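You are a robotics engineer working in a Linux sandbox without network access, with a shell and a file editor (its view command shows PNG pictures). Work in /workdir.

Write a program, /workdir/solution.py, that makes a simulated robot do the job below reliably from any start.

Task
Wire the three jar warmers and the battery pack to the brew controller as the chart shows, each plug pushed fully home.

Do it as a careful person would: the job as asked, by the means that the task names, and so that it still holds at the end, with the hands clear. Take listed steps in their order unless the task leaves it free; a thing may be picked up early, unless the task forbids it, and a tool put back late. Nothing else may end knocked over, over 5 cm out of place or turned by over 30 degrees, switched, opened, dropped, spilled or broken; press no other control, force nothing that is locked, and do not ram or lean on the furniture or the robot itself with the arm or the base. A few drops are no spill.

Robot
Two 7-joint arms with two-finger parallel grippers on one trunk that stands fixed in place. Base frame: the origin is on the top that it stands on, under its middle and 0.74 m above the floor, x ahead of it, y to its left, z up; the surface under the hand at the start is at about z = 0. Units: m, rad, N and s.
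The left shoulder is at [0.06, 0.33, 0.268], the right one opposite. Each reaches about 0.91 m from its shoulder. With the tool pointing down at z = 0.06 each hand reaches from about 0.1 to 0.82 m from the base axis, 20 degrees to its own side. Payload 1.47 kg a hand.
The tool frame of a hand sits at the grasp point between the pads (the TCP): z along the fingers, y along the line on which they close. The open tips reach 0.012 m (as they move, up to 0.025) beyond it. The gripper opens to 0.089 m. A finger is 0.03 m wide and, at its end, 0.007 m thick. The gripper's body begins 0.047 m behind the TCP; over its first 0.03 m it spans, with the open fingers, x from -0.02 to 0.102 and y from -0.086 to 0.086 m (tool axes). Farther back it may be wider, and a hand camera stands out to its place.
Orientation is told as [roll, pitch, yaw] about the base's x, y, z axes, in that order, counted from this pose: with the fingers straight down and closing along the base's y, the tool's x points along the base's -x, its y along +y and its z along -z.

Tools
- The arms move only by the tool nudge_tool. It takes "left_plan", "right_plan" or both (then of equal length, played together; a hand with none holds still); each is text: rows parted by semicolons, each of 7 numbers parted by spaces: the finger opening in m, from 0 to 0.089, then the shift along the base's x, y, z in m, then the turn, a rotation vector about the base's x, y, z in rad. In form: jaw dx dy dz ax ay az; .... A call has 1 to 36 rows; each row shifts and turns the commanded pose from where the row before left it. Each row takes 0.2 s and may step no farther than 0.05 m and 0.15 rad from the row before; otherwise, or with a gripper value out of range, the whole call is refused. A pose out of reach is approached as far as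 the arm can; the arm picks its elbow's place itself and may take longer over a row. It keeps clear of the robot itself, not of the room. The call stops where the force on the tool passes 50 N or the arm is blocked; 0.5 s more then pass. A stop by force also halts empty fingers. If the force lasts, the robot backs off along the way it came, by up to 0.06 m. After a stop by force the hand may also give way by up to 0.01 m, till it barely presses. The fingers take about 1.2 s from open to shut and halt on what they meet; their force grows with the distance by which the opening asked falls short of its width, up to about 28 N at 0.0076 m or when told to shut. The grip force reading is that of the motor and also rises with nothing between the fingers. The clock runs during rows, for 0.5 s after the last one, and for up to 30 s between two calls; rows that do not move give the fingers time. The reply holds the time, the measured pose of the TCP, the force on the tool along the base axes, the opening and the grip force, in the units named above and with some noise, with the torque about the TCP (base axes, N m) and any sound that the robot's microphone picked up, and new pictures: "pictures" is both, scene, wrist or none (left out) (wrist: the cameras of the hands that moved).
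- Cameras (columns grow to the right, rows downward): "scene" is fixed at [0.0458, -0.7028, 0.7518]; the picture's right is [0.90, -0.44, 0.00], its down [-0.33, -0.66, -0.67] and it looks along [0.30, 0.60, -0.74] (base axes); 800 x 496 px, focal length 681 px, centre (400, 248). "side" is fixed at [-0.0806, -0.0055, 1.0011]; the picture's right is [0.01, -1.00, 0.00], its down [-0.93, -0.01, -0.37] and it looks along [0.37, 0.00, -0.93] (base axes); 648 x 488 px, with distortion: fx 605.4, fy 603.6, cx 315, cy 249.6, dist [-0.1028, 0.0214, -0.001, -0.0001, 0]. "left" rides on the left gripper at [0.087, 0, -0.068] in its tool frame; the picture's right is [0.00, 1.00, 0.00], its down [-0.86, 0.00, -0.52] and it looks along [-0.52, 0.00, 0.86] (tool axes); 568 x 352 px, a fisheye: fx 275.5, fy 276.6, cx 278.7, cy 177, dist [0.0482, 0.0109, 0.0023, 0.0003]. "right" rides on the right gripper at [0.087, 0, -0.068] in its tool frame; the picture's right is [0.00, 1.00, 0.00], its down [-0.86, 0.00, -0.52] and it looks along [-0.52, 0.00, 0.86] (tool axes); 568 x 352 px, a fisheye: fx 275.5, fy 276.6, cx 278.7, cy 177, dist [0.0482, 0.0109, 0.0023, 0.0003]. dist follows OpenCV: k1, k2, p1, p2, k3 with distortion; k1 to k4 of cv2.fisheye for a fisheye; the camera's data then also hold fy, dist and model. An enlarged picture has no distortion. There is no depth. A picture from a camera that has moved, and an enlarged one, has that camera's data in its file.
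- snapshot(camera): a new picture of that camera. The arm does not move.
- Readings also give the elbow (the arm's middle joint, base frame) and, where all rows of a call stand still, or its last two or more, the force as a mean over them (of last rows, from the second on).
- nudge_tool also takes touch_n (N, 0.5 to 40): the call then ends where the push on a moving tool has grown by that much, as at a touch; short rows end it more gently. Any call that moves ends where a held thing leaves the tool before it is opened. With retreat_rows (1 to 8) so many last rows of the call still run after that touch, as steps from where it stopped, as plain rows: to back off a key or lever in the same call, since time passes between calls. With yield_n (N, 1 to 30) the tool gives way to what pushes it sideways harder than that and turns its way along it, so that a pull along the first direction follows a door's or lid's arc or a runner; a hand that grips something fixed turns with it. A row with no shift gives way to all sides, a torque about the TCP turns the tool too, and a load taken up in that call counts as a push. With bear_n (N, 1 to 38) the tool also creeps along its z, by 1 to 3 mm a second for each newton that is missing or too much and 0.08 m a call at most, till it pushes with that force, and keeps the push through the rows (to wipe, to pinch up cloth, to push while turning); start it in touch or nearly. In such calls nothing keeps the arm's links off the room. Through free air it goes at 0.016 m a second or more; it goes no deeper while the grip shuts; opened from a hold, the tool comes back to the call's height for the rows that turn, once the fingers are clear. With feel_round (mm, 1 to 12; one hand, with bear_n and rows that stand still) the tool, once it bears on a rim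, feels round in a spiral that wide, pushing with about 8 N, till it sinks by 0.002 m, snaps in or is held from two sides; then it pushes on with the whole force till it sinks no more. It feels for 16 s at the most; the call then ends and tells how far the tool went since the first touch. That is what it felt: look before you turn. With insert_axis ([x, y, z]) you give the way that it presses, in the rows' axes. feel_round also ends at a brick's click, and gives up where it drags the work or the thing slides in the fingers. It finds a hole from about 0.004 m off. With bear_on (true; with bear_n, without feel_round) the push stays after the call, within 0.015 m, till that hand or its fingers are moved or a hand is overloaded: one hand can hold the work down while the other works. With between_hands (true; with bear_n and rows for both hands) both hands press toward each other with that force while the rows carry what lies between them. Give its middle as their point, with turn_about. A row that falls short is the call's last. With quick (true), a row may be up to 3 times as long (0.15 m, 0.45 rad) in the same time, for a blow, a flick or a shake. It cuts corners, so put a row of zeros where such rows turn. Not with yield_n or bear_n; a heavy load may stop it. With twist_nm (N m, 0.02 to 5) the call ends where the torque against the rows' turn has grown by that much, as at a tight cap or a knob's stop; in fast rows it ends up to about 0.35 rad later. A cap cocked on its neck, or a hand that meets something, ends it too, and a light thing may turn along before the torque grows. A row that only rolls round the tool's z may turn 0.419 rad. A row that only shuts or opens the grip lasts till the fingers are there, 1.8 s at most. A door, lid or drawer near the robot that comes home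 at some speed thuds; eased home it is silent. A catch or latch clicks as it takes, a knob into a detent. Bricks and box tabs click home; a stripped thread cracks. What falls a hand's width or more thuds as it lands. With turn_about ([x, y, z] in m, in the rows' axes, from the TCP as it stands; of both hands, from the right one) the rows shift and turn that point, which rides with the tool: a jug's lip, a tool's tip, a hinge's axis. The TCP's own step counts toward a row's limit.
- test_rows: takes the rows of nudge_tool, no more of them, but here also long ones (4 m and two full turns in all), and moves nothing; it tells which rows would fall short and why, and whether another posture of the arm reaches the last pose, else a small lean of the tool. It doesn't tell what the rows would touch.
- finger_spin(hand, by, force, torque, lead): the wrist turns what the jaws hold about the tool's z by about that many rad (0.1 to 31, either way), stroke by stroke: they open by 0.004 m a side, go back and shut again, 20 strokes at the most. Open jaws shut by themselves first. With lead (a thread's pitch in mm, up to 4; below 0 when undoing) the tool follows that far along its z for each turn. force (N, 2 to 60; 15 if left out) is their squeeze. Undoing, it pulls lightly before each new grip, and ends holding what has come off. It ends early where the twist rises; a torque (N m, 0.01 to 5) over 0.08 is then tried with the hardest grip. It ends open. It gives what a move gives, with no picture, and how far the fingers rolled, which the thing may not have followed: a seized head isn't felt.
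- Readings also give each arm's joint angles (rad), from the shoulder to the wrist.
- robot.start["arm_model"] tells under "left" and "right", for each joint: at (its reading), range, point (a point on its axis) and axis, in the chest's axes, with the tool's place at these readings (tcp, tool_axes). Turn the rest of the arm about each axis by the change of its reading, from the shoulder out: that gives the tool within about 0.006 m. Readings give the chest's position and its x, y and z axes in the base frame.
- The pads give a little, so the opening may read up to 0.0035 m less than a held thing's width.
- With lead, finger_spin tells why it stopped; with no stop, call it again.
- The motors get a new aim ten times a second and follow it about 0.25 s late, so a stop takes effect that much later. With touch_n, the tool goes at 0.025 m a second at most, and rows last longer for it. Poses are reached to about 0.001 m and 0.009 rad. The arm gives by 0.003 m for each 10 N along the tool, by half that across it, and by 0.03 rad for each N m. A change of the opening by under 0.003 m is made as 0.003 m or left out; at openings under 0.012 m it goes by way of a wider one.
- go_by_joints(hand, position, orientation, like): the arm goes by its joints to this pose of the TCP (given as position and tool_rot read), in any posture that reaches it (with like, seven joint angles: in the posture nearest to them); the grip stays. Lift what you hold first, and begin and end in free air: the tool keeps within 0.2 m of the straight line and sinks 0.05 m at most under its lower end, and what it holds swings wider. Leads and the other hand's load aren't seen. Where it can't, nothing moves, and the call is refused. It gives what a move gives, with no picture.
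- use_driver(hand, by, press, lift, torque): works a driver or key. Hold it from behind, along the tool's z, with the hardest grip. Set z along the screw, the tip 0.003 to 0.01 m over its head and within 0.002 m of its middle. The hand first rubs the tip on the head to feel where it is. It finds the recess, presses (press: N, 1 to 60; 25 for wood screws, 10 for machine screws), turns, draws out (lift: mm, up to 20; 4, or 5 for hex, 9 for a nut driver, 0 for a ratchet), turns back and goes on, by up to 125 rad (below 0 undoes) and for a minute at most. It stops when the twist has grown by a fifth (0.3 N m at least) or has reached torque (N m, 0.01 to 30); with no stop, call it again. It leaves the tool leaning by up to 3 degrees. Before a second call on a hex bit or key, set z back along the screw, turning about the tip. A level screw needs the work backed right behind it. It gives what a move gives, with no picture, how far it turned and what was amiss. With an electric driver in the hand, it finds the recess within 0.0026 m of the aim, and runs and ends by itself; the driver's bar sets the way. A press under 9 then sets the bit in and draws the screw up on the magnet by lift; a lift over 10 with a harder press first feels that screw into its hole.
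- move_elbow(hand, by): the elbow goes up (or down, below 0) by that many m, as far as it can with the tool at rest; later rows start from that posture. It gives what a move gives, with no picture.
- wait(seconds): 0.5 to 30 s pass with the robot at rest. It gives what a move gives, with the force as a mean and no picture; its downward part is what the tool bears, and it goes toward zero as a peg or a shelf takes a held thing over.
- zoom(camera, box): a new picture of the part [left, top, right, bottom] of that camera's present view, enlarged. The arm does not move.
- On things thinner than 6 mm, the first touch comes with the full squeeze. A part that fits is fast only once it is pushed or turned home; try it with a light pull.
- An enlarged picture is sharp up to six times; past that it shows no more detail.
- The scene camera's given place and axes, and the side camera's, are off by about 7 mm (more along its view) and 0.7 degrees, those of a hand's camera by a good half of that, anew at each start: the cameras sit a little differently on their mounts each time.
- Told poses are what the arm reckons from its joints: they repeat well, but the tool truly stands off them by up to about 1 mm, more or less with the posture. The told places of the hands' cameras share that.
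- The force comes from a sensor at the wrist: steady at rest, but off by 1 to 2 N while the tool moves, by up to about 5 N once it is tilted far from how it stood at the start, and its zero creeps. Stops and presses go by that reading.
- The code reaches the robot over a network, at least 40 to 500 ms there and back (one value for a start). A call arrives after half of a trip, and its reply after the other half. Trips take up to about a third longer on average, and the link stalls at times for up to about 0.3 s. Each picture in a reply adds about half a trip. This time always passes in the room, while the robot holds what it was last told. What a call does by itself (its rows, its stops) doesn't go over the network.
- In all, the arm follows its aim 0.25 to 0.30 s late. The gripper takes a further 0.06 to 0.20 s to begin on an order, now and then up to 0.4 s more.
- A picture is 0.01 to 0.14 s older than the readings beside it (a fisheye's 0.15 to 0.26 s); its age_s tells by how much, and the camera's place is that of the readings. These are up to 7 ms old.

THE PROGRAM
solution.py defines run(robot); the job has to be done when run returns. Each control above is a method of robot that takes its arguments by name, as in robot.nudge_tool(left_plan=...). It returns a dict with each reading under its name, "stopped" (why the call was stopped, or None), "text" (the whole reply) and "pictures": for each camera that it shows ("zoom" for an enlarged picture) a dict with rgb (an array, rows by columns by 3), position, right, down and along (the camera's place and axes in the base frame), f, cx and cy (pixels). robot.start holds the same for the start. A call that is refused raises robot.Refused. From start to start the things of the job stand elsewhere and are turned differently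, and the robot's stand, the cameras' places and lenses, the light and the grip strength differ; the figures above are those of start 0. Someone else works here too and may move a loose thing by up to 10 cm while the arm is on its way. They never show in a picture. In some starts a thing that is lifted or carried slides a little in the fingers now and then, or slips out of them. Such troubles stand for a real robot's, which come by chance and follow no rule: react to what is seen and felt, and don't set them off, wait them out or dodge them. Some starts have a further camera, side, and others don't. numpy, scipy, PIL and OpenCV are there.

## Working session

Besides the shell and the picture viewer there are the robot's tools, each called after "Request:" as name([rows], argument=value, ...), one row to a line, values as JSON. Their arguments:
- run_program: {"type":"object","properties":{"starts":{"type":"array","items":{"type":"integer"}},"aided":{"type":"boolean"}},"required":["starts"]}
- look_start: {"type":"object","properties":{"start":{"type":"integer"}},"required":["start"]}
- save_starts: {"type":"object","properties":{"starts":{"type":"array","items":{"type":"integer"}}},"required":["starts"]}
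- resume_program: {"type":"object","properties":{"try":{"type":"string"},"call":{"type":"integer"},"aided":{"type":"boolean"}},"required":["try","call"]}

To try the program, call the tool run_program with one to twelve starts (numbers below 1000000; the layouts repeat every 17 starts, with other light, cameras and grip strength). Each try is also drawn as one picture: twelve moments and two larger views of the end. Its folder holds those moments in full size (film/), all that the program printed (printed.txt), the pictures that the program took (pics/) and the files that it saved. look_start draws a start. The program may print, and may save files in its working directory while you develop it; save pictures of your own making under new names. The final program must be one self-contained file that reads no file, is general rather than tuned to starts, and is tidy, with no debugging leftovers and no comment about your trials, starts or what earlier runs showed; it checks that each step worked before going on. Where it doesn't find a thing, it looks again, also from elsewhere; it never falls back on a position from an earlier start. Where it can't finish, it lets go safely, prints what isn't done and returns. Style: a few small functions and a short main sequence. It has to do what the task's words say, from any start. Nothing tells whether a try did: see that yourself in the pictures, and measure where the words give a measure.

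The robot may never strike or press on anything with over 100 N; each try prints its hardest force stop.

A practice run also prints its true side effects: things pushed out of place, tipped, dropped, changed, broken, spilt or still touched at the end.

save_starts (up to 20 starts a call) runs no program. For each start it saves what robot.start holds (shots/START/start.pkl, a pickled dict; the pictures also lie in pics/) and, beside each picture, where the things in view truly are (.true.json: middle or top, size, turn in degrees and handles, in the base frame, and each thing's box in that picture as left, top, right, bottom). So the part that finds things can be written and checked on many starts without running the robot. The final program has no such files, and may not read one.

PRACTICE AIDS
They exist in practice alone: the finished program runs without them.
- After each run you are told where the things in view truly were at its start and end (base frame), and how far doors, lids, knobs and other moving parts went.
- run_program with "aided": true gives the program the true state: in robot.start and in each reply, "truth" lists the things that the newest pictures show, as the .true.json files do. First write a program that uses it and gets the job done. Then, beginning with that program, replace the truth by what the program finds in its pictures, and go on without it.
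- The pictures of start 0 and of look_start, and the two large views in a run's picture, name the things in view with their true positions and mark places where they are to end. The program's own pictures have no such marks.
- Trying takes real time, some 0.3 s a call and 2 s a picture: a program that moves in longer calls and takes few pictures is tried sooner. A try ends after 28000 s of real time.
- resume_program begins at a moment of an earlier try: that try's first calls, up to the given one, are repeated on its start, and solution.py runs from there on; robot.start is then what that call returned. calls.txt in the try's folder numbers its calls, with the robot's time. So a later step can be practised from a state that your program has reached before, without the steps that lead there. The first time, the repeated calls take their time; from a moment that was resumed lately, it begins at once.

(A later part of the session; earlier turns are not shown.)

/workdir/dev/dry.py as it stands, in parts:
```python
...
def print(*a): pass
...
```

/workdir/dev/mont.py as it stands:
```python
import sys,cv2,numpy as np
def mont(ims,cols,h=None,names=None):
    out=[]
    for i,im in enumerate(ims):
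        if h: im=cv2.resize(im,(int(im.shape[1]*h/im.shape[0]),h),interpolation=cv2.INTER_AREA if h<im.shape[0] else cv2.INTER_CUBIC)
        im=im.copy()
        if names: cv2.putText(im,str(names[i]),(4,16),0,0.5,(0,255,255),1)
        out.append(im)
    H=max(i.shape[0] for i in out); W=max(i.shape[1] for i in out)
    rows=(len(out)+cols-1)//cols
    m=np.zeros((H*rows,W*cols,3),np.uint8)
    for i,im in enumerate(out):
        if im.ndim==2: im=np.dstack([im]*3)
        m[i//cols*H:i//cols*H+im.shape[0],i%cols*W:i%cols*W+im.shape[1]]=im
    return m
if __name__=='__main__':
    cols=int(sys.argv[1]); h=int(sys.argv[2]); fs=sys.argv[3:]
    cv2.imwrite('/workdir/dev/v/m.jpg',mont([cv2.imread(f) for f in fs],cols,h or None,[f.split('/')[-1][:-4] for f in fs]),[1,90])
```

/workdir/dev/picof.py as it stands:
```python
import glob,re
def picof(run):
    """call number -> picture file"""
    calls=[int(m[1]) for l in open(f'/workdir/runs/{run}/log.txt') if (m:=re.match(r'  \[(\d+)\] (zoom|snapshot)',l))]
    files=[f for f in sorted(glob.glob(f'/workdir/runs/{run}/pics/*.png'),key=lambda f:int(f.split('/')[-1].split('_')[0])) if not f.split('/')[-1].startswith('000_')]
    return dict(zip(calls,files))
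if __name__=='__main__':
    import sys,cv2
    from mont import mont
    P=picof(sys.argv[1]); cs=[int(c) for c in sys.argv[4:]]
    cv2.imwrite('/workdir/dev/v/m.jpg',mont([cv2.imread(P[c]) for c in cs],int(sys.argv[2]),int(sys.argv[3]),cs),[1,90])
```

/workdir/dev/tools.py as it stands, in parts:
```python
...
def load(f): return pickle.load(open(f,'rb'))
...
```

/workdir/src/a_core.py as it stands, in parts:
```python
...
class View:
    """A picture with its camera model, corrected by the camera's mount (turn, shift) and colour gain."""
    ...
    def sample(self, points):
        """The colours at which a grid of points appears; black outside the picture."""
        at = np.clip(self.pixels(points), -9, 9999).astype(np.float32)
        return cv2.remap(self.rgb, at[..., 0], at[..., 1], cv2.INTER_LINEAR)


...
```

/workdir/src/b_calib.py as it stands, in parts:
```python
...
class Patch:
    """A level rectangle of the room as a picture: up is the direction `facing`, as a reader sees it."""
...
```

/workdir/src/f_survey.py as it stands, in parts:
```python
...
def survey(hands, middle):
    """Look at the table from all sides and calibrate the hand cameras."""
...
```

```bash
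cd /workdir; cat src/j_plug.py src/z_main.py
```

```text
# ---------------------------------------------------------------- plugging in

GIVE = 0.0002                         # how far the hand is moved to shed a newton of load
FIRM = 25                             # the push that seats a plug once it has snapped in


def tip(hand):
    """Where the tip of a held plug is."""
    return hand.held.carried(hand.position, attitude(hand.angles)).along(PIN[hand.held.colour])


def tip_at(hand, point, angles):
    """The pose that puts the tip of a held plug at a point."""
    return point - attitude(angles) @ hand.held.along(PIN[hand.held.colour]), angles


def over_socket(step, height):
    position, angles = upright(step.hand.held, step.socket, step.yaw)
    return position + UP * height, angles


def routes(room, step):
    """Ways for the tip of a plug over the device to its socket, as offsets from it, as far as the hand has room.

    The first slides up under the cords that hang there; the others drag a cord that lies there off to one side."""
    position, angles = over_socket(step, PIN[step.hand.held.colour])
    posts = [post for post in room.posts if np.linalg.norm(post[:2] - step.socket[:2]) > 0.001]

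    def free(offset, least=0):
        shifts = np.outer(np.linspace(0, 1, 9), room.devices[0].spot(*offset) - room.devices[0].origin)
        gaps = np.array([clearance((position + shift, angles), posts) for shift in shifts])
        return shifts[max(np.cumprod(gaps >= min(gaps[0], 0.001)).sum() - 1, least)]

    fronts = np.array([(0, -27), (13, -20), (-13, -20), (16, -8), (-16, -8)])
    front = max(fronts, key=lambda offset: np.linalg.norm(free(offset)))
    start, over = free(front, 4), UP * 0.016
    sweeps = [[start, start + over, free(-0.3 * end) + over, free(-0.3 * end), free(end)]
              for end in np.array([(0, -42), (-38, -12), (38, -12)]) if np.linalg.norm(free(end)) > 0.015]
    return [[start, free(-0.3 * front)], *sweeps]


def carry(step, shift):
    """Bring a plug down beside its socket; if the other hand holds the other end, it keeps the cord above."""
    hand, holder, swing = step.hand, step.hand.other, min(abs(step.yaw), 0.5)
    position, angles = over_socket(step, PIN[hand.held.colour] + 0.012)
    if holder.held:
        above = step.socket + [0.05, (0.04 + 0.02 * swing) * holder.side, -0.05 - 0.015 * swing]
        for height in (0.155, 0):
            move([(hand, position + shift + UP * height, angles, None), (holder, *holding(holder, above + UP * height), None)],
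                 seconds=3)
    else:
        hand.go(position + shift + UP * 0.085, angles, seconds=4)
        hand.go(position + shift, angles, seconds=2)


def touch_down(hand, point, angles):
    """Lower the tip of a held plug slowly toward a point, until it meets something."""
    return hand.go(*tip_at(hand, point, angles), seconds=(tip(hand) - point)[2] / 0.006, touch_n=7)


def find_hole(hand, hole, route, angles, reach):
    """Follow a route just above the device to a socket and feel for that; returns whether the plug snapped in."""
    for offset in (*route, 0):
        hand.go(*tip_at(hand, hole + offset + UP * 0.0027, angles), seconds=0.8, touch_n=15)
    reply = touch_down(hand, hole - UP * (PIN[hand.held.colour] + 0.002), angles)
    print('  touched', tip(hand) - HOME[0])
    if tip(hand)[2] > hole[2] - 0.0025:
        reply = hand.go(seconds=1, bear_n=12, feel_round=reach, insert_axis=[0, 0, -1])
        print('  felt', tip(hand) - HOME[0], hand.angles, bool(reply["stopped"]))
        if "snap" not in reply["text"]:
            reply = hand.go(*tip_at(hand, tip(hand), angles), seconds=1, touch_n=25)
    return "snap" in reply["text"]


def push(hand, zero, limit, snapped=False):
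    """Push a plug down in short steps, giving way to side loads and to its slant; returns whether it has snapped in."""
    for _ in range(18):
        force, torque = hand.load - zero
        slant = (torque - np.cross(tip(hand) - hand.position, force)) @ attitude(hand.angles)[:, 1]
        print('  pushed', tip(hand) - HOME[0], force, slant, hand.angles[1], snapped)
        swing = np.clip(0.2 * (slant - np.clip(slant, -0.07, 0.07)), -0.025, 0.025)
        swing *= not snapped and abs(hand.angles[1] + swing + LEAN) < 0.17
        missing = (FIRM if snapped else limit) - force[2]
        if missing < 0 and abs(swing) < 0.008:
            break
        shift = force * [GIVE, GIVE, 0] - UP * min(0.0008 * (missing > 0) + missing * GIVE, 0.0025)
        snapped |= "snap" in hand.go(*tip_at(hand, tip(hand) + shift, hand.angles + [0, swing, 0]), seconds=0.4)["text"]
    return snapped


def ease(hand, zero):
    """Take the load off a plug without pulling at it."""
    for _ in range(8):
        load = (hand.load - zero)[0] - UP
        if np.linalg.norm(load) > 3:
            hand.go(hand.position + load * GIVE * 0.75, touch_n=40)


HOME = [0]


def stays_home(step, zero):
    """Whether a plug stays down when it is let go. With a cord caught under it, it springs up and gives way anew."""
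    hand, held, height = step.hand, step.hand.held, over_socket(step, 0.002)[0][2]
    ease(hand, zero)
    for _ in range(3):
        hand.release(0.006)
        hand.go(np.append(hand.position[:2], height), seconds=0.6)
        zero = hand.load
        hand.grip(held)
        start = tip(hand)[2]
        push(hand, zero, FIRM, snapped=True)
        travel = start - tip(hand)[2]
        ease(hand, zero)
        print('  eased', tip(hand) - HOME[0], (hand.load - zero)[0], travel * 1000)
        if travel < 0.0004:
            return True
    return False


def press_home(room, step):
    """Bring a held plug to its socket, feel it in and push it home; after a miss it comes in another way."""
    hand, pin, ways = step.hand, PIN[step.hand.held.colour], routes(room, step)
    hole, beside, angles = step.socket.copy(), step.socket + ways[0][0], over_socket(step, 0)[1]
    HOME[0] = step.socket
    carry(step, ways[0][0])
    for attempt in range(6):
        hand.go(*tip_at(hand, np.append(beside[:2], tip(hand)[2]), angles), seconds=1)
        note_grip(hand, 'hover', beside)
        zero = hand.load
        touch_down(hand, beside - UP * 0.009, angles)
        hole[2] = tip(hand)[2]
        print('  level', tip(hand) - HOME[0])
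        if hole[2] < beside[2] - 0.005:                       # the plug sits too deep in the fingers
            break
        snapped = find_hole(hand, hole, ways[attempt % len(ways)], angles, min(6 + 2 * attempt, 12))
        depth = hole[2] - tip(hand)[2]
        if depth > pin - 0.0005 and not snapped:              # the pin has gone over the back edge
            hole -= heading(room.devices[0].facing) * 0.008
        elif depth > 0.0015:
            home = push(hand, zero, 30 if attempt < 2 else 37, snapped) and stays_home(step, zero)
            note_grip(hand, 'pressed' if home else 'jammed', step.socket)
            if home:
                return hand.held, hand.position, hand.angles
            ease(hand, zero)
            hole, angles[1] = tip(hand), hand.angles[1]
        hand.go(hand.position + UP * (pin + 0.015), seconds=2, touch_n=40)
    move([(each, each.position + UP * 0.12, None, None) for each in room.hands if each.held], touch_n=10)
    hand.held = None
    raise Trouble("a plug would not go home")


def unplug(hand, held, position, angles):
    """Take a plug out again, in the grip in which it went in."""
    hand.go(position + UP * 0.22, angles, BODY[held.colour][held.quarters()] + 0.01)
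    hand.go(position + UP * 0.05, angles, seconds=2)
    hand.go(position, angles, seconds=2, touch_n=10)
    hand.grip(held)
    hand.go(position + UP * 0.04, angles, seconds=3, touch_n=40)


# ---------------------------------------------------------------- one lead

def ready(hand):
    """Whether a hand holds its plug in the grip for plugging in."""
    return hand.held.axes[2, 2] > np.cos(LEAN) - 0.01


def get_ready(steps):
    """Give each hand a plug in the grip for plugging in, with the first one below.

    Changing places twists the cord, so the plug that comes down is let go and caught anew; only a hand that
    has to be turned right round keeps it, since it cannot pass under the other one."""
    first = steps[0]
    while True:
        lower, upper = sorted(steps, key=lambda step: step.hand.position[2] if step.hand.held else 0)
        if not lower.hand.held:
            hoist(upper.hand)
            catch(lower.hand, lower.quarters)
        elif not ready(lower.hand):
            let_go(lower.hand)
        elif ready(upper.hand) and lower is first and abs(lower.hand.angles[2] - first.yaw) < 2:
            return
        elif ready(upper.hand) and upper is first and abs(first.yaw) > 2:
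            change_places(lower.hand, first.yaw)
        else:
            change_places(lower.hand, 0)
            let_go(upper.hand)


def get_clear(room):
    """Take the empty hands to their waiting places, and a held plug up from the devices."""
    for hand in sorted(room.hands, key=lambda hand: (bool(hand.held), -hand.position[2])):
        if not hand.held and np.linalg.norm(hand.position - waiting(hand)[0]) > 0.01:
            let_go(hand)
            withdraw(room, hand)
        elif hand.held and hand.position[2] < 0.11:
            hand.go(hand.position + UP * 0.05, seconds=2)


def empty_hands(room):
    """Lay down what the hands hold and take them to their waiting places."""
    lower, upper = sorted(room.hands, key=lambda hand: hand.position[2])
    if upper.held:
        lower.held = None
    get_clear(room)
    for hand in room.hands:
        try:
            if hand.held:
                hoist(hand)
                lay_down(room, hand)
        finally:
            hand.held = None


def connect(room, steps, seated):
    """Plug in what is not yet seated of the lead in hand. A lost second plug is regained by taking the first one out."""
    if len(seated) == 1 and not steps[1].hand.held:
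        unplug(steps[0].hand, *seated[0])
        seated.clear()
    if not seated:
        get_ready(steps)
    for step in steps[len(seated):]:
        seated.append(press_home(room, step))
        room.posts.append(plug_post(step.socket))
        let_go(step.hand)
        if "pop" in withdraw(room, step.hand):
            seated.pop()
            raise Trouble("a plug was pulled out again")


def see_through(room, steps):
    """Connect the lead that a hand holds, going back a stage after each setback."""
    seated = []
    for setbacks in range(10):
        if not seated and (setbacks > 4 or not any(hand.held for hand in room.hands)):
            raise Trouble("the lead has to be taken up anew")
        try:
            if setbacks:
                get_clear(room)
            return connect(room, steps, seated)
        except Trouble as trouble:
            print('TROUBLE', trouble, room.hands[0].robot.n); room.hands[0].robot.snapshot(camera='scene')
    steps[1].hand.held = None
    raise Stuck("a lead could not be plugged in at both ends")


def lay_wire(room, options):
    """Take up a lead and lay the next wire with it. A colour that could not be picked up is put off."""
    empty_hands(room)
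    _, wire, steps = min(options, key=lambda option: option[0] + 3 * room.misses[option[1].colour])
    room.misses[wire.colour] += 1
    pick(room, wire.colour, steps[0].hand)
    room.misses[wire.colour] = 0
    print('WIRE',wire.name,[(s.hand.name,round(np.degrees(s.yaw)),s.quarters) for s in steps],'picker',[h.name for h in room.hands if h.held][0],'call',room.hands[0].robot.n)
    see_through(room, steps)
    return wire


class Room:
    """The hands, the devices, the posts that the hands keep clear of, and what has been tried in picking leads up."""

    def __init__(self, hands, devices):
        self.hands, self.devices = hands, devices
        self.posts = fixed_posts(devices[2:])
        self.middle = devices[0].origin[1] - 0.02
        self.tried, self.misses = [], dict.fromkeys(BODY, 0)


# ---------------------------------------------------------------- the job

def persist(tries, action, *arguments):
    """The result of an action, which is tried anew after each setback."""
    for _ in range(tries):
        try:
            return action(*arguments)
        except Trouble as trouble:
            print('TROUBLE2', trouble, arguments[0].hands[0].robot.n); arguments[0].hands[0].robot.snapshot(camera='scene')
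    raise Stuck("one setback followed another")


def list_wires(hands, views, devices):
    """The seven wires, each with its two sockets."""
    controller, battery, *warmers = devices
    row = controller.sockets["red", 1] - controller.sockets["white", 0]
    facing = np.arctan2(-row[0], row[1])
    wires = [Wire(f"{colour} lead {n}", colour, (warmer.sockets[colour, 0], controller.sockets[colour, n]), facing)
             for colour, warmer, n in study_chart(hands, views, controller, warmers)]
    return wires + [Wire("power lead", "white", (controller.sockets["white", 0], battery.sockets["white", 0]), facing)]


def look_round(hands):
    """Find the devices and read the chart, from other places if need be."""
    for middle in (-0.07, -0.03, -0.11):
        try:
            move([(hand, np.append(hand.position[:2], 0.37), None, None) for hand in hands])
            for hand in hands:
                hand.rest()
            views = survey(hands, middle)
            devices = find_devices(views)
            wires = list_wires(hands, views, devices)
            hands[0].rest()
            return Room(hands, devices), wires
        except Trouble as trouble:
            print(trouble)
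    raise Stuck("the devices or the chart could not be made out")


def wire_up(room, wires):
    """Lay the wires in the order that leaves the hands most room; returns those that are done."""
    ranking, done = planner(room.hands, wires, room.posts + [BOOM_MARGIN]), frozenset()
    try:
        while len(done) < len(wires):
            done |= {persist(10, lay_wire, room, ranking(done))}
    except Stuck as reason:
        print(reason)
    return done


def standing(room, wires):
    """With the hands empty and clear: those of the wires whose plugs are both seen to stand in their sockets."""
    empty_hands(room)
    views = look_from(room.hands, room.middle, SURVEY[1:2] + SURVEY[4:5])
    for hand in room.hands:
        hand.rest()

    def seen(socket, colour):
        points = socket + np.outer(np.linspace(0.006, 0.022, 10), UP)[None]
        shares = [np.mean(coloured(view.sample(points), "pale" if colour == "white" else colour) > 0) for view in views]
        print('SEEN', colour, socket, shares)
        return sorted(shares)[-2] > 0.5

    return [wire for wire in wires if all([seen(socket, wire.colour) for socket in wire.sockets])]


def run(robot):
    left, right = Hand(robot, "left"), Hand(robot, "right")
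    left.other, right.other = right, left
    missing = ["all leads"]
    try:
        room, wires = look_round([left, right])
        keep('survey',dict(mounts=[h.mount for h in room.hands],gains=[h.gain for h in room.hands],devices=[(d.origin,d.facing,d.sockets) for d in room.devices]))
        done = wire_up(room, wires)
        missing = [wire.name for wire in wires if wire not in done] or ["the last check"]
        done = persist(3, standing, room, done)
        missing = [wire.name for wire in wires if wire not in done]
    except Stuck as reason:
        print(reason)
    print("Not done: " + ", ".join(missing) if missing else "All seven leads are plugged in.")
```

```bash
cd /workdir; cat dev/t30.py; cat dev/t26.py; cd dev; python t30.py 2>&1 | tail -40
```

```text
import sys,re,json,pickle
from off import *
from picof import picof
for d in sorted(glob.glob('/workdir/runs/03[25]*')):
    run=d.split('/')[-1]; P=picof(run); S=pickle.load(open(d+'/survey.pkl','rb')); ds=[Device(f,*x) for f,x in zip((CONTROLLER,BATTERY,WARMER,WARMER,WARMER),S['devices'])]
    out=[]
    for l in open(d+'/log.txt'):
        if m:=re.match(r'  \[(\d+)\]',l): n=int(m[1])
        if l.startswith('PICK'):
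            w=l.split(); v=[float(x) for x in re.findall(r'-?\d+\.\d*(?:e[-+]?\d+)?',l)]; side=1 if w[1]=='left' else -1; col=w[2]; k=(1-side)//2
            c=[c for c in P if c<=n][-3+k]; pc=json.load(open(P[c][:-4]+'.json')); pc['rgb']=cv2.imread(P[c])[...,::-1]
            pl=[p for p,_ in lying_plugs(View(pc,S['mounts'][k],S['gains'][k]),col,ds)]
            pl.sort(key=lambda p:np.linalg.norm(p.along(-0.014)[:2]-v[:2])); ty=attitude(v[3:6])[:,1]
            off_=(pl[1].front-pl[0].front)@ty if len(pl)>1 and np.linalg.norm(pl[1].front-pl[0].front)<0.06 else 0
            leg='good' if off_*side<0 else 'bad' if off_*side>0 else '?'
        if m:=re.match(r"WIRE (\w)\w+ lead (\d?).*?\('(\w).*picker (\w)",l): out.append(f'{m[1]}{m[2]}{m[3].upper()}{m[4]}:{leg}')
    print(run[-3:],' '.join(out[:8]))
import sys,re,json,pickle
from off import *
from picof import picof
rows=[]
for run in sys.argv[2:]:
    P=picof(run); S=pickle.load(open(f'/workdir/runs/{run}/survey.pkl','rb'))
    W=[(int(m[3]),m[1][0]+m[2]) for l in open(f'/workdir/runs/{run}/log.txt') if (m:=re.match(r'WIRE (\w+) lead (\d?).* call (\d+)',l))]
    row=[]
    for j in map(int,sys.argv[1].split(',')):
        j=min(j,len(W)-1); c=[c for c in P if c<W[j][0]][-3]
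        d=json.load(open(P[c][:-4]+'.json')); d['rgb']=cv2.imread(P[c])[...,::-1]
        v=View(d,S['mounts'][0],S['gains'][0]); o=S['devices'][0][0]
        p=Patch(o+[0.075,0.0,0.0],0,0.19,0.36,0.001); im=np.uint8(np.clip(v.sample(p.points)*1.2,0,255))[...,::-1].copy()
        cv2.putText(im,f'{run[-3:]} after {W[j-1][1]}',(4,14),0,0.5,(0,255,255),1); row.append(im)
    rows.append(np.hstack(row))
cv2.imwrite('/workdir/dev/v/m.jpg',np.vstack(rows))
116 r1Rr:good pLr:bad b1Ll:bad r3Ll:good b3Ll:good b2Rr:good r2Ll:bad
117 r1Ll:bad b1Ll:bad r3Ll:good b3Ll:good b2Rr:good r2Rr:bad pLr:bad
118 r1Rr:good b1Ll:bad r3Ll:good b3Ll:good b2Rr:good r2Ll:bad pLr:bad
119 r1Rr:good b1Ll:bad r3Ll:good b3Ll:good b2Rr:good r2Ll:bad pLr:bad
120 r1Rr:bad b1Ll:bad r3Ll:bad b3Ll:good b2Rr:good r2Ll:good pLr:good
121 r1Ll:bad b1Ll:bad r3Ll:bad b3Ll:good b2Rr:good r2Rr:good pLr:bad
122 b1Ll:good r3Ll:bad b3Ll:bad b2Rr:good r2Rr:bad r1Ll:bad
123 b1Ll:good r3Rr:bad b3Ll:bad b2Rr:good r2Ll:bad r1Ll:bad pLr:bad
124 r1Rr:bad b1Ll:bad r3Ll:good b3Ll:good b2Rr:good r2Ll:bad pLr:bad
125 r1Rr:good b1Ll:bad r3Ll:good b3Ll:good b2Rr:good r2Ll:good pLr:bad
126 b1Ll:good r3Rr:good b2Rr:good r2Ll:bad r1Ll:bad b3Ll:good pLr:bad
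127 r1Ll:bad b1Ll:bad r3Rr:good b3Ll:good b2Rr:good r2Ll:bad pLr:bad
128 b1Ll:bad r3Ll:good b3Lr:good r2Rr:bad pLr:bad r1Ll:?
129 r1Ll:good b1Ll:bad r3Ll:good b3Ll:good b2Rr:good r2Rr:good pLr:bad
130 r1Ll:good b1Ll:good r3Ll:good b3Ll:good b2Rr:good r2Rr:bad pLr:bad pLr:?
131 r1Ll:bad b1Ll:bad r3Ll:good b3Ll:good b2Rr:good r2Rr:bad pLr:bad
132 r1Ll:bad b1Ll:good r3Ll:good b3Ll:good b2Rr:good r2Rr:good pLr:bad
133 r1Ll:good pLr:bad b3Ll:bad b1Ll:bad r3Lr:good b2Rr:good
137 r1Lr:bad b1Ll:bad r3Ll:bad b3Ll:good b2Rr:good r2Rl:good pLr:bad
139 b1Ll:good r3Ll:bad b3Ll:bad b2Rr:good r2Rr:bad r1Ll:bad pLr:bad
140 r1Ll:good b1Ll:good b2Rr:good r2Rr:bad r3Ll:bad b3Ll:good pLr:bad
141 r1Ll:good b1Ll:bad r3Lr:bad b3Ll:good b2Rr:good r2Rl:bad pLr:bad
142 r1Ll:good b1Ll:bad r3Ll:good b3Ll:good b2Rr:good r2Rr:good pLr:bad
143 b1Ll:good r3Ll:bad r2Rr:good r1Ll:bad pLr:bad b3Ll:good b2Rr:good
```

```bash
cd /workdir; cat dev/dbg.py dev/state.py; cat dev/lg.py; cat dev/pl.py; ls runs | tail -40; nproc
```

```text
# ======== development wrapper (not part of the final program)
import pickle as _pk, time as _time
_out=open('log.txt','w',buffering=1)
def print(*a,**k): _out.write(' '.join(str(x) for x in a)+'\n')
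class _Log:
    def __init__(s, robot):
        s._r=robot; s.start=robot.start; s.Refused=robot.Refused; s.n=0; s.t=0; s.last=robot.start; s.truth=[]
    def __getattr__(s, name):
        fn=getattr(s._r,name)
        def call(**kw):
            s.n+=1; t0=_time.time()
            rep=fn(**kw)
            if 't' in rep: s.t=rep['t']; s.last=rep
            if name in('zoom','snapshot'): print(f'  [{s.n}] {name} {kw.get("camera")}'); 
            elif 'left_position' in rep:
                o={k:v for k,v in kw.items() if not k.endswith('_plan')}
                txt=''
                for h in('left','right'):
                    if h+'_plan' in kw or kw.get('hand')==h:
                        txt+=f" {h[0].upper()} p{rep[h+'_position']} r{rep[h+'_tool_rot']} f{rep[h+'_contact_force']} m{rep[h+'_wrist_torque']} w{rep[h+'_gripper_width']}/{rep[h+'_finger_force']} q{[round(v,2) for v in rep[h+'_joint angles']]}"
                extra=[l for l in rep['text'].split('\n') if not l.startswith(('stops so','t:','left_','right_','chest','left joints','right joints'))]
                print(f'  [{s.n}] t={s.t} {name}{txt} {o or ""} {extra or ""}')
            else: print(f'  [{s.n}] {name}: {rep["text"][:400]}')
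            if 'truth' in rep: s.truth=rep['truth']
            return rep
        return call
_run=run
def run(robot):
    np.set_printoptions(precision=4,suppress=True,linewidth=200)
    try: return _run(_Log(robot))
    except Exception as e:
        import traceback; print(traceback.format_exc()); err=repr(e)
    raise RuntimeError(err)


# ======== dev state helpers
def restore(robot, folder):
    S=_pk.load(open(f'/workdir/runs/{folder}/survey.pkl','rb'))
    if 'left' not in robot.start.get('pictures',{}) or 'right' not in robot.start['pictures']:
        robot.start=dict(robot.wait(seconds=0.5)); robot.start['pictures']={n:robot.snapshot(camera=n)['pictures'][n] for n in ('left','right')}
    hands=[Hand(robot,'left'),Hand(robot,'right')]
    hands[0].other,hands[1].other=hands[::-1]
    for h,m,g in zip(hands,S['mounts'],S['gains']): h.mount,h.gain=m,g
    ds=[Device(f,*d) for f,d in zip((CONTROLLER,BATTERY,WARMER,WARMER,WARMER),S['devices'])]
    return hands,ds,S
def keep(name,obj): _pk.dump(obj,open(name+'.pkl','wb'))
def truth(robot,colour):
    return [(t['centre'],t.get('yaw'),t.get('tilt')) for t in getattr(robot,'truth',[]) if t['name']==colour+' plug' and t['centre'][2]>0.012]
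_N=[0]
def _near(robot,colour,point):
    T=truth(robot,colour)
    if not T: return None
    c=min(T,key=lambda t:np.linalg.norm(np.array(t[0])-point))
    return np.round((np.array(c[0])-point)*1000,1).tolist(),c[1:]
def note_catch(catcher,plug,fit):
    print('CATCH',catcher.name,plug.colour,'call',catcher.robot.n,'fit %.2f'%fit,'front',plug.front,'way',plug.axes[:,2],'truth',_near(catcher.robot,plug.colour,plug.along(-0.014)))
def note_grip(hand,label,socket=None):
    plug=hand.held.carried(hand.position,attitude(hand.angles))
    hand.look(plug.along(-0.005),0.22)
    print('GRIP',label,hand.name,hand.held.colour,'call',hand.robot.n,'width',hand.width,'truth',_near(hand.robot,plug.colour,plug.along(-0.014)),'' if socket is None else ('front-socket',np.round((plug.front-socket)*1000,1).tolist()))
def dev_wires(ds):
    controller,battery,*warmers=ds
    warmers=sorted(warmers,key=lambda w:-w.origin[1])
    wires=[Wire(f'{"LMR"[k]}-{c}{n}',c,(w.sockets[c,0],controller.sockets[c,n]),controller.facing) for k,(w,n) in enumerate(zip(warmers,(2,1,3))) for c in('red','blue')]
    return wires+[Wire('power','white',(controller.sockets['white',0],battery.sockets['white',0]),controller.facing)]
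import sys,re
run=sys.argv[1]; a=int(sys.argv[2]) if len(sys.argv)>2 else 0; b=int(sys.argv[3]) if len(sys.argv)>3 else 9999
n=0
for l in open(f'/workdir/runs/{run}/log.txt'):
    m=re.match(r'  \[(\d+)\]',l)
    if m: n=int(m[1])
    if not a<=n<=b or re.search(r'\] (zoom|snapshot|test_rows: every)',l): continue
    l=re.sub(r"'stops so far[^']*',? ?",'',l); l=re.sub(r"\{'hand'.*?\}",'',l)
    l=re.sub(r' q\[.*?\]','',l); l=re.sub(r'(?<![0-9])0\.','.',l.replace('nudge_tool ','')).replace(', ',',').replace('the commanded pose is now the measured one','')
    print(l.rstrip()[:330])
# one line per insertion attempt: pl.py RUNPREFIX [filter]
import sys,re,glob
def nums(s): return [float(x) for x in re.findall(r'-?\d+\.\d*(?:e[-+]?\d+)?',s)]
for d in sorted(glob.glob(f'/workdir/runs/{sys.argv[1]}*')):
    out=[];cur=None
    for l in open(d+'/log.txt'):
        if l.startswith('GRIP hover'):
            if cur: out.append(cur+' MISS')
            m=re.match(r'GRIP hover (\w+) (\w+) call (\d+) width (\S+) truth (.*?) \(\'front',l)
            cur=f"{m[3]} {m[1][0]} {m[2][0]} {m[5].replace(' ','')}"
        elif l.startswith('  level'):
            v=nums(l); cur+=f" L({v[0]*1000:.0f},{v[1]*1000:.0f}){v[2]*1000:.1f}"
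        elif l.startswith('  touched'):
            v=nums(l); cur+=f" T{v[2]*1000:.1f}"
        elif l.startswith('  felt'):
            v=nums(l); cur+=f" F({v[0]*1000:.1f},{v[1]*1000:.1f},{v[2]*1000:.1f}){'' if 'True' in l else 'x'}"
        elif l.startswith('  pushed'):
            v=nums(l); cur+=f" {v[2]*1000:.1f}/{v[5]:.0f}{'s' if 'True' in l else ''}"+(f"m{v[6]:.2f}" if abs(v[6])>0.09 else '')
        elif l.startswith('  eased'):
            cur+=" E%.2f"%float(l.split()[-1])
        elif l.startswith(('GRIP pressed','GRIP jammed')):
            m=re.search(r'truth (.*?) \(\'front',l); out.append(cur+(' OK ' if 'pressed' in l else ' JAM ')+m[1].replace(' ','')); cur=None
        elif l.startswith('TROUBLE'):
            if cur: out.append(cur+' FAIL'); cur=None
            out.append(l.strip())
        elif l.startswith(('Not done','All seven','Nothing')): out.append(l.strip())
        elif 'heard:' in l and re.search(r'heard: [a-z,\s]*(pop|thud)',l): out.append('   '+l.split()[0]+re.search(r"heard: [a-z, ]*",l)[0])
    print('==',d[-10:],sum(' OK ' in o for o in out),'ok')
    for o in out:
        if len(sys.argv)>2 and sys.argv[2] in o or len(sys.argv)<3 and ' OK ' not in o: print(re.sub(r'(?<![0-9])0\.','.',o)[:420])
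030_start28
030_start31
031_start100
031_start101
031_start102
031_start103
031_start104
031_start105
031_start106
031_start107
031_start108
031_start109
031_start110
031_start99
032_start116
032_start117
032_start118
032_start119
032_start120
032_start121
032_start122
032_start123
032_start124
032_start125
032_start126
032_start127
033_start120
034_start120
035_start128
035_start129
035_start130
035_start131
035_start132
035_start133
035_start137
035_start139
035_start140
035_start141
035_start142
035_start143
2
```

```bash
cd /workdir/dev; python t26.py 2,3,4,5 032_start117 032_start121 035_start131 035_start137 035_start139 035_start143 && python -c "
import cv2; print(cv2.imread('v/m.jpg').shape)"
```

```text
(1140, 1440, 3)
```

View /workdir/dev/v/m.jpg

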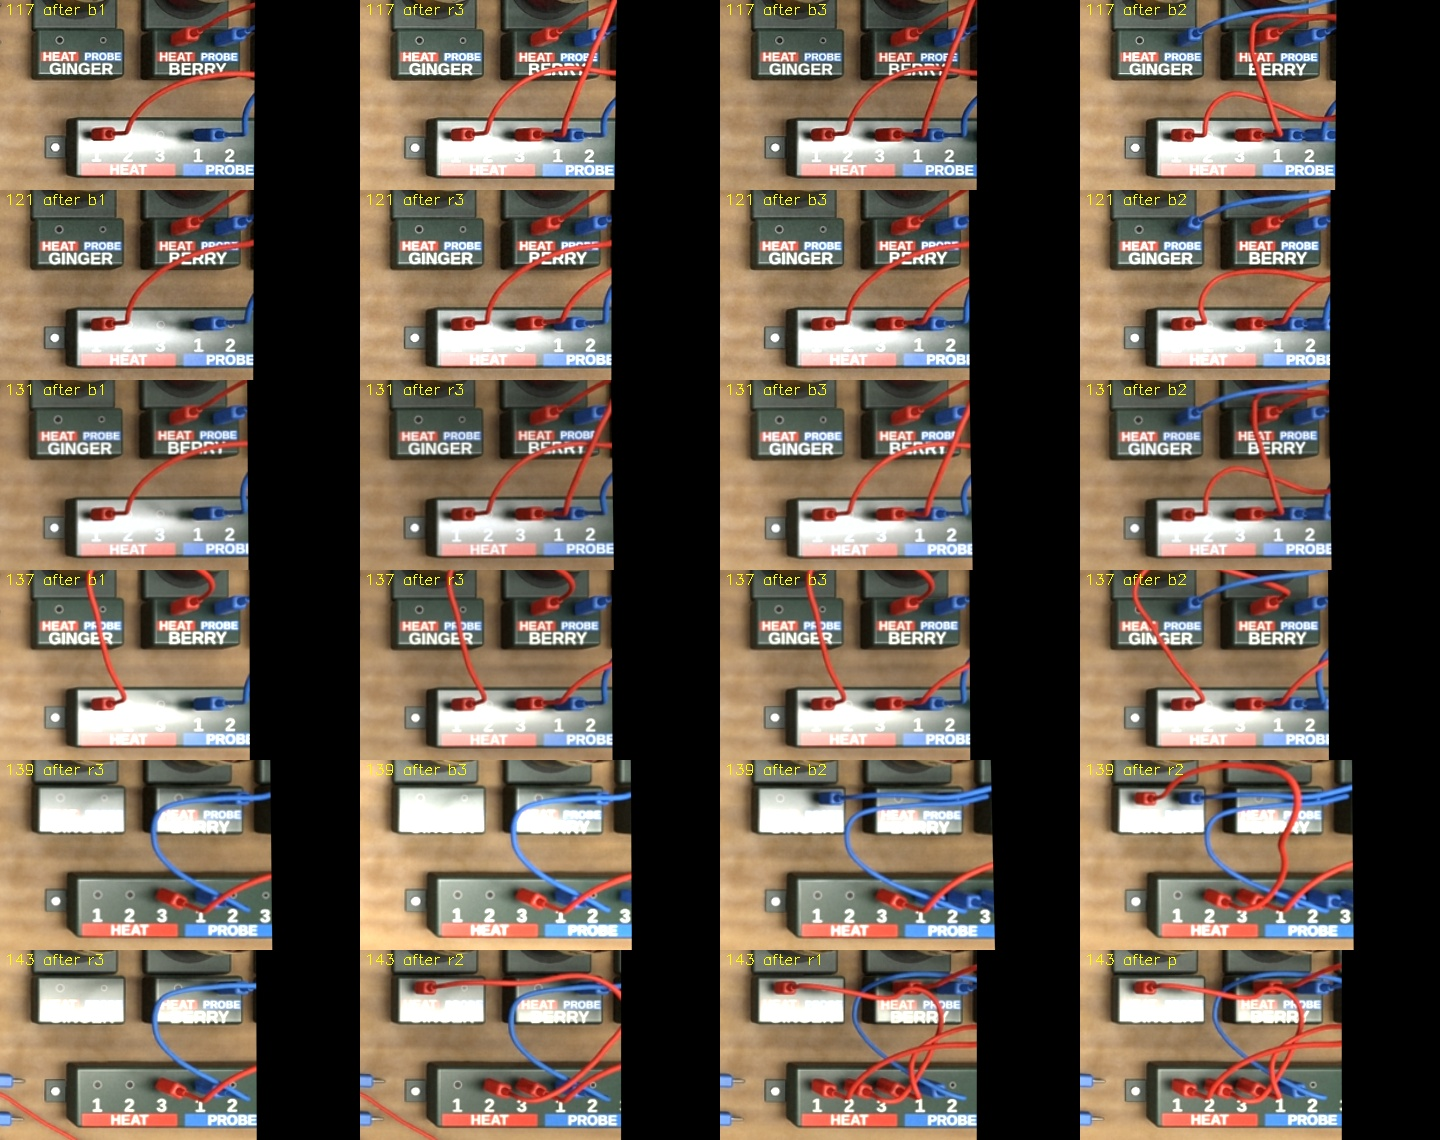

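```bash
cd /workdir/dev; cat > t31.py <<'E'
import sys,re,json,pickle
from off import *
from picof import picof
rows=[]
for run in sys.argv[2:]:
    P=picof(run); S=pickle.load(open(f'/workdir/runs/{run}/survey.pkl','rb'))
    W=[(int(m[3]),m[1][0]+m[2]) for l in open(f'/workdir/runs/{run}/log.txt') if (m:=re.match(r'WIRE (\w+) lead (\d?).* call (\d+)',l))]
    row=[]
    for j in map(int,sys.argv[1].split(',')):
        j=min(j,len(W)-1); c=[c for c in P if c<W[j][0]][-2]
        d=json.load(open(P[c][:-4]+'.json')); d['rgb']=cv2.imread(P[c])[...,::-1]
        v=View(d,S['mounts'][1],S['gains'][1]); o=S['devices'][0][0]
        p=Patch(o+[0.085,-0.01,0.0],0,0.22,0.34,0.001); im=np.uint8(np.clip(v.sample(p.points)*1.2,0,255))[...,::-1].copy()
        cv2.putText(im,f'{run[-3:]} after {W[j-1][1]}',(4,14),0,0.5,(0,255,255),1); row.append(im)
    rows.append(np.hstack(row))
cv2.imwrite('/workdir/dev/v/m.jpg',np.vstack(rows))
E
python t31.py 2,3,4,5 032_start117 032_start121 035_start132 035_start137 035_start139
```

```text
(no output)
```

View /workdir/dev/v/m.jpg

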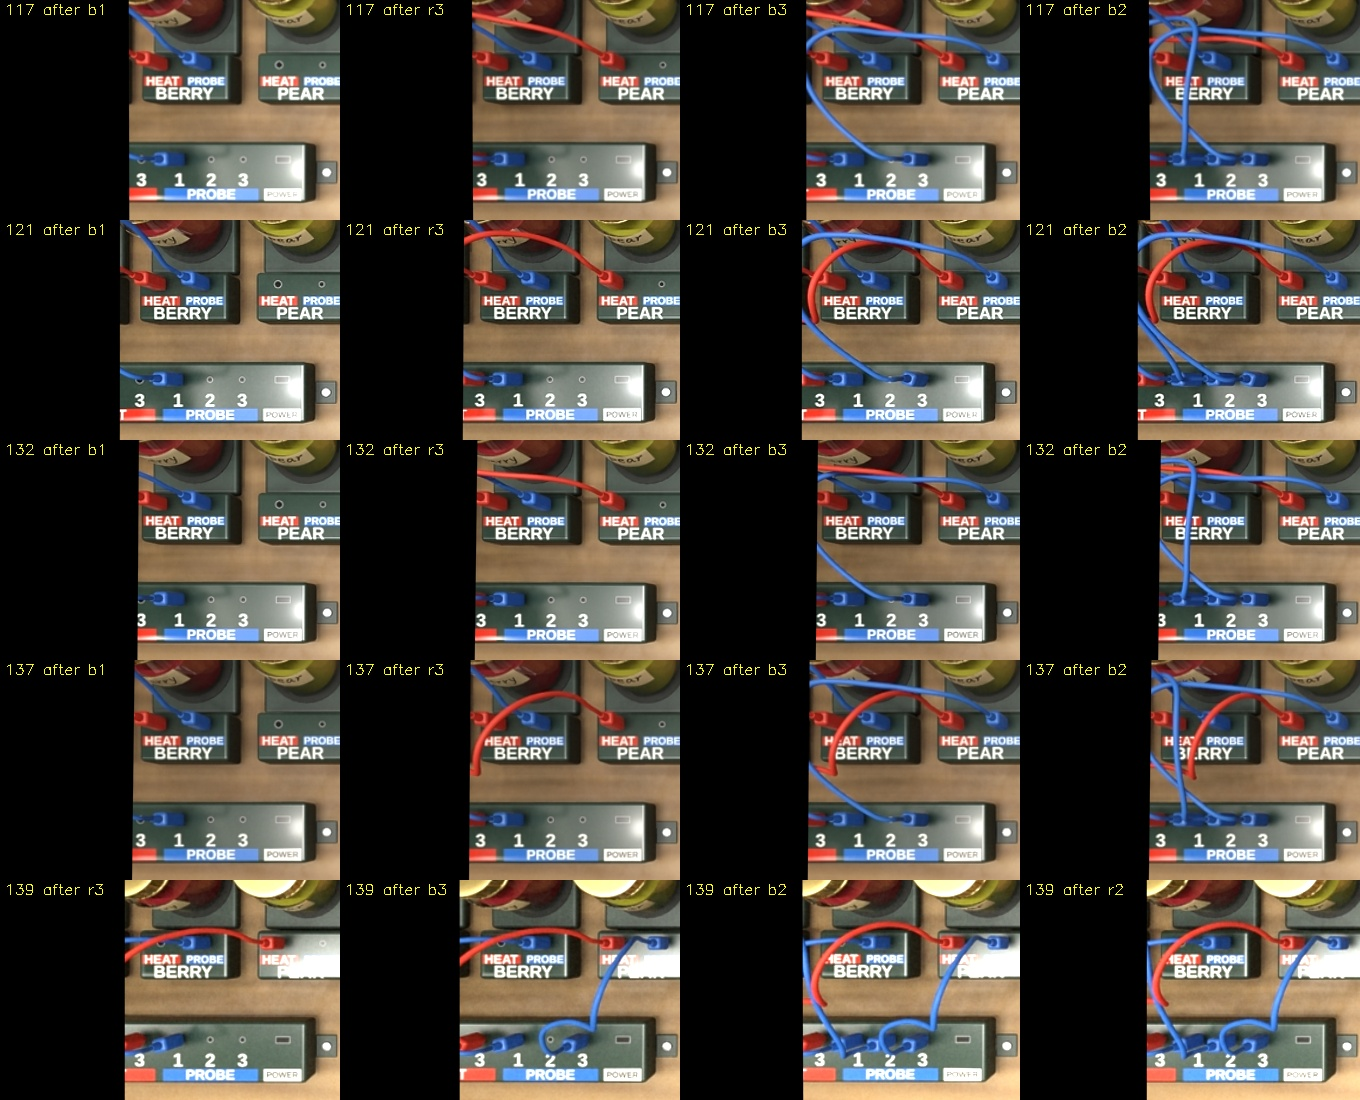

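```bash
cd /workdir/dev; python pl.py 035_start128 ' ' | cut -c1-260; grep -n "^WIRE\|^PICK" ../runs/035_start128/log.txt; cat pics.py
```

```text
== 5_start128 12 ok
80 l b None L(-27,-0).6 T-7.4 -7.4/-0 -7.4/6 -7.9/9 -8.8/14 -10.4/14 -12.4/14s -13.1/19s -13.1/24s -13.1/26s -11.8/0s -11.7/5s -11.8/14s -11.8/18sm.11 -11.9/23sm.13 -11.9/28sm.14 E.11 OK None
127 r b None L(-27,0).5 T-7.9 -7.9/-1 -7.9/5 -8.7/10 -9.9/14 -12.5/11s -13.8/16s -13.8/22sm-.13 -13.8/26sm-.12 -11.4/0s -11.4/6s -11.5/15s -11.6/21s -11.6/26sm.11 E.19 OK None
222 l r None L(-28,-0).8 T-2.9 -2.9/-0 -2.9/5 -3.4/8 -4.5/12 -6.7/11 -8.4/14s -8.5/16s -8.4/23s -8.5/25s -8.5/24s -8.5/26s -7.0/0s -7.0/4s -7.2/10s -7.5/16s -7.5/19s -7.4/23sm.15 -7.4/25sm.14 E.37 OK None
274 r r None L(-27,0)1.4 T.9 F(2.1,-.6,-7.6) -7.6/1s -7.7/7s -7.7/17s -7.8/24s -7.8/26s -6.3/0s -6.5/7s -6.2/16s -6.2/23sm.21 -6.3/27sm.26 E-.02 OK None
385 l b None L(-20,13).2 T-4.5 -4.5/0 -4.6/4 -5.8/6 -7.3/8 -7.8/11 -8.4/15 -8.9/19 -9.5/22 -13.0/18s -13.4/22s -13.4/23s -13.4/25s -13.6/24s -13.6/26s -14.1/-0s -14.1/6s -14.1/10s -14.1/13s -14.2/19s -14.2/22sm.11 -14.2/24sm.11 -14.2/25sm.13 -14.3/27sm.15 E.27
444 r b None L(-27,0)-.9 T-6.1 -6.1/-2 -6.2/3 -7.8/8m.11 -8.0/14 -8.9/22m.17 -10.5/24m.14 -13.0/20m.13 -14.8/23s -14.8/26sm.11 -12.7/0s -12.6/7s -12.7/17s -12.7/24sm.10 -12.8/25sm.22 E.12 OK None
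TROUBLE2 no blue lead was found within reach 494
564 r r None L(-28,0).2 T-4.7 -4.7/0 -4.7/5 -6.1/8 -8.4/8s -9.1/11s -9.1/17sm.13 -9.1/24sm.14 -9.1/27sm.14 -6.9/0s -7.0/8s -7.0/13s -7.1/18s -7.1/23s -7.1/27sm.20 E.21 OK None
611 l r None L(-20,13)1.8 T-.8 -.8/0 -.8/6 -1.8/10 -2.5/14 -3.2/19 -6.3/16 -8.0/17s -8.0/22s -8.1/29s -6.9/0s -6.9/5s -7.0/14s -7.2/19sm-.11 -7.3/23sm-.15 -7.2/25s -7.2/28s E.29 OK None
TROUBLE2 a lead lay close to the shoulder and was moved out 679
TROUBLE2 no blue lead was found within reach 689
793 l w None L(-27,-1).4 T-.2 F(1.4,.9,-3.9) -4.0/1 -4.0/5 -3.9/13 -4.2/16 -8.5/11s -8.6/15s -8.6/23sm.11 -8.6/26sm.18 -7.2/0s -7.2/5s -7.3/11s -7.4/17s -7.4/22sm.12 -7.4/26sm.16 E.18 OK None
842 r w None L(-27,1)-1.1 T-1.3 F(-1.1,1.2,-5.7) -5.8/0 -5.7/8 -6.9/14 -8.8/14s -9.3/22sm.12 -9.5/25sm.18 -8.1/-1s -8.2/6s -8.7/17sm.11 -8.8/25sm.27 E.68 -8.1/0s -8.1/7sm.11 -8.1/18sm.18 -8.3/26sm.29 E.18 OK None
938 l r None L(-26,-0)4.4 T-2.2 -2.2/-0 -2.2/6 -3.0/10m.09 -4.1/15 -5.0/18 -5.5/22 -6.3/27 -6.6/28m-.09 -7.0/31sm-.16 -6.5/0s -6.5/8s -6.4/14s -6.5/18s -6.8/26s E.30 OK None
984 r r None L(-27,1)-.0 T-3.0 -3.0/1 -3.0/6 -4.0/11 -4.9/15 -5.3/18 -8.3/16s -9.2/19s -9.3/25s -9.3/24sm-.10 -9.3/26s -6.9/-0s -6.9/6s -6.9/13s -7.1/18s -7.1/22s -7.2/24s -7.2/27s E.31 OK None
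TROUBLE2 no blue lead was found within reach 1040
TROUBLE2 no blue lead was found within reach 1064
TROUBLE2 no blue lead was found within reach 1088
TROUBLE2 no blue lead was found within reach 1112
TROUBLE2 no blue lead was found within reach 1136
TROUBLE2 no blue lead was found within reach 1160
TROUBLE2 no blue lead was found within reach 1184
TROUBLE2 no blue lead was found within reach 1208
TROUBLE2 no blue lead was found within reach 1232
TROUBLE2 no blue lead was found within reach 1256
Not done: blue lead 2
33:PICK left blue [0.246  0.1638 0.0285] [-0.     -0.15    1.9302] 0.283 0.037 False [ 0.1852  0.1243 -0.0004]
40:WIRE blue lead 1 [('left', 0, 0), ('right', 10, 0)] picker left call 38
221:PICK left red [0.3168 0.1731 0.0305] [-0.0001  0.4498  1.5152] 0.268 0.041 False [-0.0152  0.3324 -0.0062]
228:WIRE red lead 3 [('left', 0, 0), ('right', -30, 0)] picker left call 180
409:PICK right blue [ 0.4032 -0.2757  0.0305] [-0.      0.4499 -1.5681] 0.348 0.021 False [-0.4782 -0.5639 -0.0003]
416:WIRE blue lead 3 [('left', 0, 0), ('right', -10, 0)] picker right call 321
669:PICK right red [ 0.3711 -0.2756  0.0305] [-0.0001  0.4499 -1.5626] 0.317 0.027 False [-0.2798 -0.4669 -0.0012]
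676:WIRE red lead 2 [('right', 0, 0), ('left', -15, 0)] picker right call 522
866:PICK left red [0.0919 0.0769 0.0305] [-0.0001  0.4498  1.232 ] 0.166 0.011 True [ 0.7843  1.7252 -0.0014]
915:PICK right white [ 0.2988 -0.2757  0.0305] [ 0.0001  0.45   -1.5751] 0.245 0.053 False [-0.2296 -0.7043 -0.0082]
922:WIRE power lead [('left', 0, 0), ('right', -180, 0)] picker right call 717
1148:PICK left red [0.3348 0.2254 0.0305] [-0.      0.4499  0.7727] 0.354 0.079 False [-0.6531  0.3503 -0.0017]
1155:WIRE red lead 1 [('left', 0, 0), ('right', -5, 0)] picker left call 896
# python dev/pics.py cols height RUN:call ...
import sys,re,glob,cv2,numpy as np
cols,H=int(sys.argv[1]),int(sys.argv[2]); ims=[]
for a in sys.argv[3:]:
    run,n=a.split(':'); d=f'/workdir/runs/{run}'
    calls=[int(m[1]) for l in open(d+'/log.txt') if (m:=re.match(r'  \[(\d+)\] (zoom|snapshot)',l))]
    files=sorted((f for f in glob.glob(d+'/pics/*') if f.endswith(('.png','.jpg')) and not f.split('/')[-1].startswith('000')),key=lambda f:int(f.split('/')[-1].split('_')[0]))
    k=max(i for i,c in enumerate(calls) if c<=int(n)); im=cv2.imread(files[k]); im=cv2.resize(im,(im.shape[1]*H//im.shape[0],H),interpolation=cv2.INTER_AREA)
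    cv2.putText(im,f'{run[-2:]}:{calls[k]}',(4,18),0,0.6,(0,255,255),2); ims.append(im)
rows=[np.hstack(ims[i:i+cols]) for i in range(0,len(ims),cols)]; W=max(r.shape[1] for r in rows)
cv2.imwrite('/workdir/dev/v/m.jpg',np.vstack([np.pad(r,((0,0),(0,W-r.shape[1]),(0,0))) for r in rows]))
```

```bash
cd /workdir/dev; grep -n "^GRIP" ../runs/035_start128/log.txt | tail -4 | cut -c1-100; python lg.py 035_start128 480 495 | cut -c1-200; grep "zoom" ../runs/035_start128/log.txt | awk -F'[][]' '$2>480 && $2<496'; python pics.py 4 400 035_start128:938 035_start128:975 035_start128:486 035_start128:487 035_start128:489 035_start128:490 035_start128:492 035_start128:493
```

```text
1204:GRIP hover left red call 938 width 0.0127 truth None ('front-socket', [0.1, -0.2, 20.8])
1257:GRIP pressed left red call 973 width 0.0132 truth None ('front-socket', [-0.7, 0.4, 2.3])
1269:GRIP hover right red call 984 width 0.0132 truth None ('front-socket', [-0.1, -0.0, 21.0])
1330:GRIP pressed right red call 1024 width 0.0132 truth None ('front-socket', [2.4, -0.4, 1.8])
  [480] t=994.7 R p[.208,-.1108,.1155] r[.01,-.676,-.172] f[-1.0,-1.0,-.2] m[.12,-.14,.07] w.0189/.0
  [481] t=997.8 R p[.2083,-.1107,.1348] r[-.005,.005,-.171] f[-.6,-1.0,-.1] m[.14,-.12,.0] w.0189/.1
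  [482] t=1003.9 R p[.1879,-.1109,.2605] r[-.004,.002,-.169] f[-.7,-1.2,-.3] m[.18,-.1,-.01] w.0189/.0 {'touch_n': 8}
  [484] t=1009.3 R p[.3306,-.3995,.3606] r[-.004,.002,-1.571] f[-.6,-1.1,-.3] m[.17,-.09,-.01] w.0189/.1
  [485] t=1011.0 go_by_joints R p[.3301,-.3995,.3593] r[.0,.0,-1.571] f[-.8,-1.2,-.7] m[.18,-.13,.0] w.0189/.2
  [486] t=1013.4 L p[.3093,.2696,.3467] r[.002,.548,1.571] f[-.2,-.2,-.1] m[.02,-.02,.02] w.0883/.1 R p[.3098,-.3693,.3474] r[-.002,.55,-1.571] f[-.7,-1.2,-.1] m[.17,-.12,-.06] w.0888/.0
  [489] t=1017.0 L p[.2001,.1902,.2961] r[-.002,.543,1.571] f[.0,-.3,-.5] m[.01,.02,.0] w.0883/.1 R p[.1997,-.2877,.2961] r[.0,.539,-1.573] f[-.5,-1.1,.0] m[.16,-.1,-.04] w.0888/.0
  [492] t=1021.7 L p[.4506,.2901,.2975] r[-.002,.545,1.572] f[-.5,-.5,-.2] m[.06,-.04,.04] w.0883/.0 R p[.4509,-.3886,.2976] r[.005,.548,-1.566] f[-.9,-.8,-.3] m[.13,-.14,-.07] w.0888/.1
TROUBLE2 no blue lead was found within reach 494
  [487] zoom left
  [488] zoom right
  [490] zoom left
  [491] zoom right
  [493] zoom left
  [494] zoom right
```

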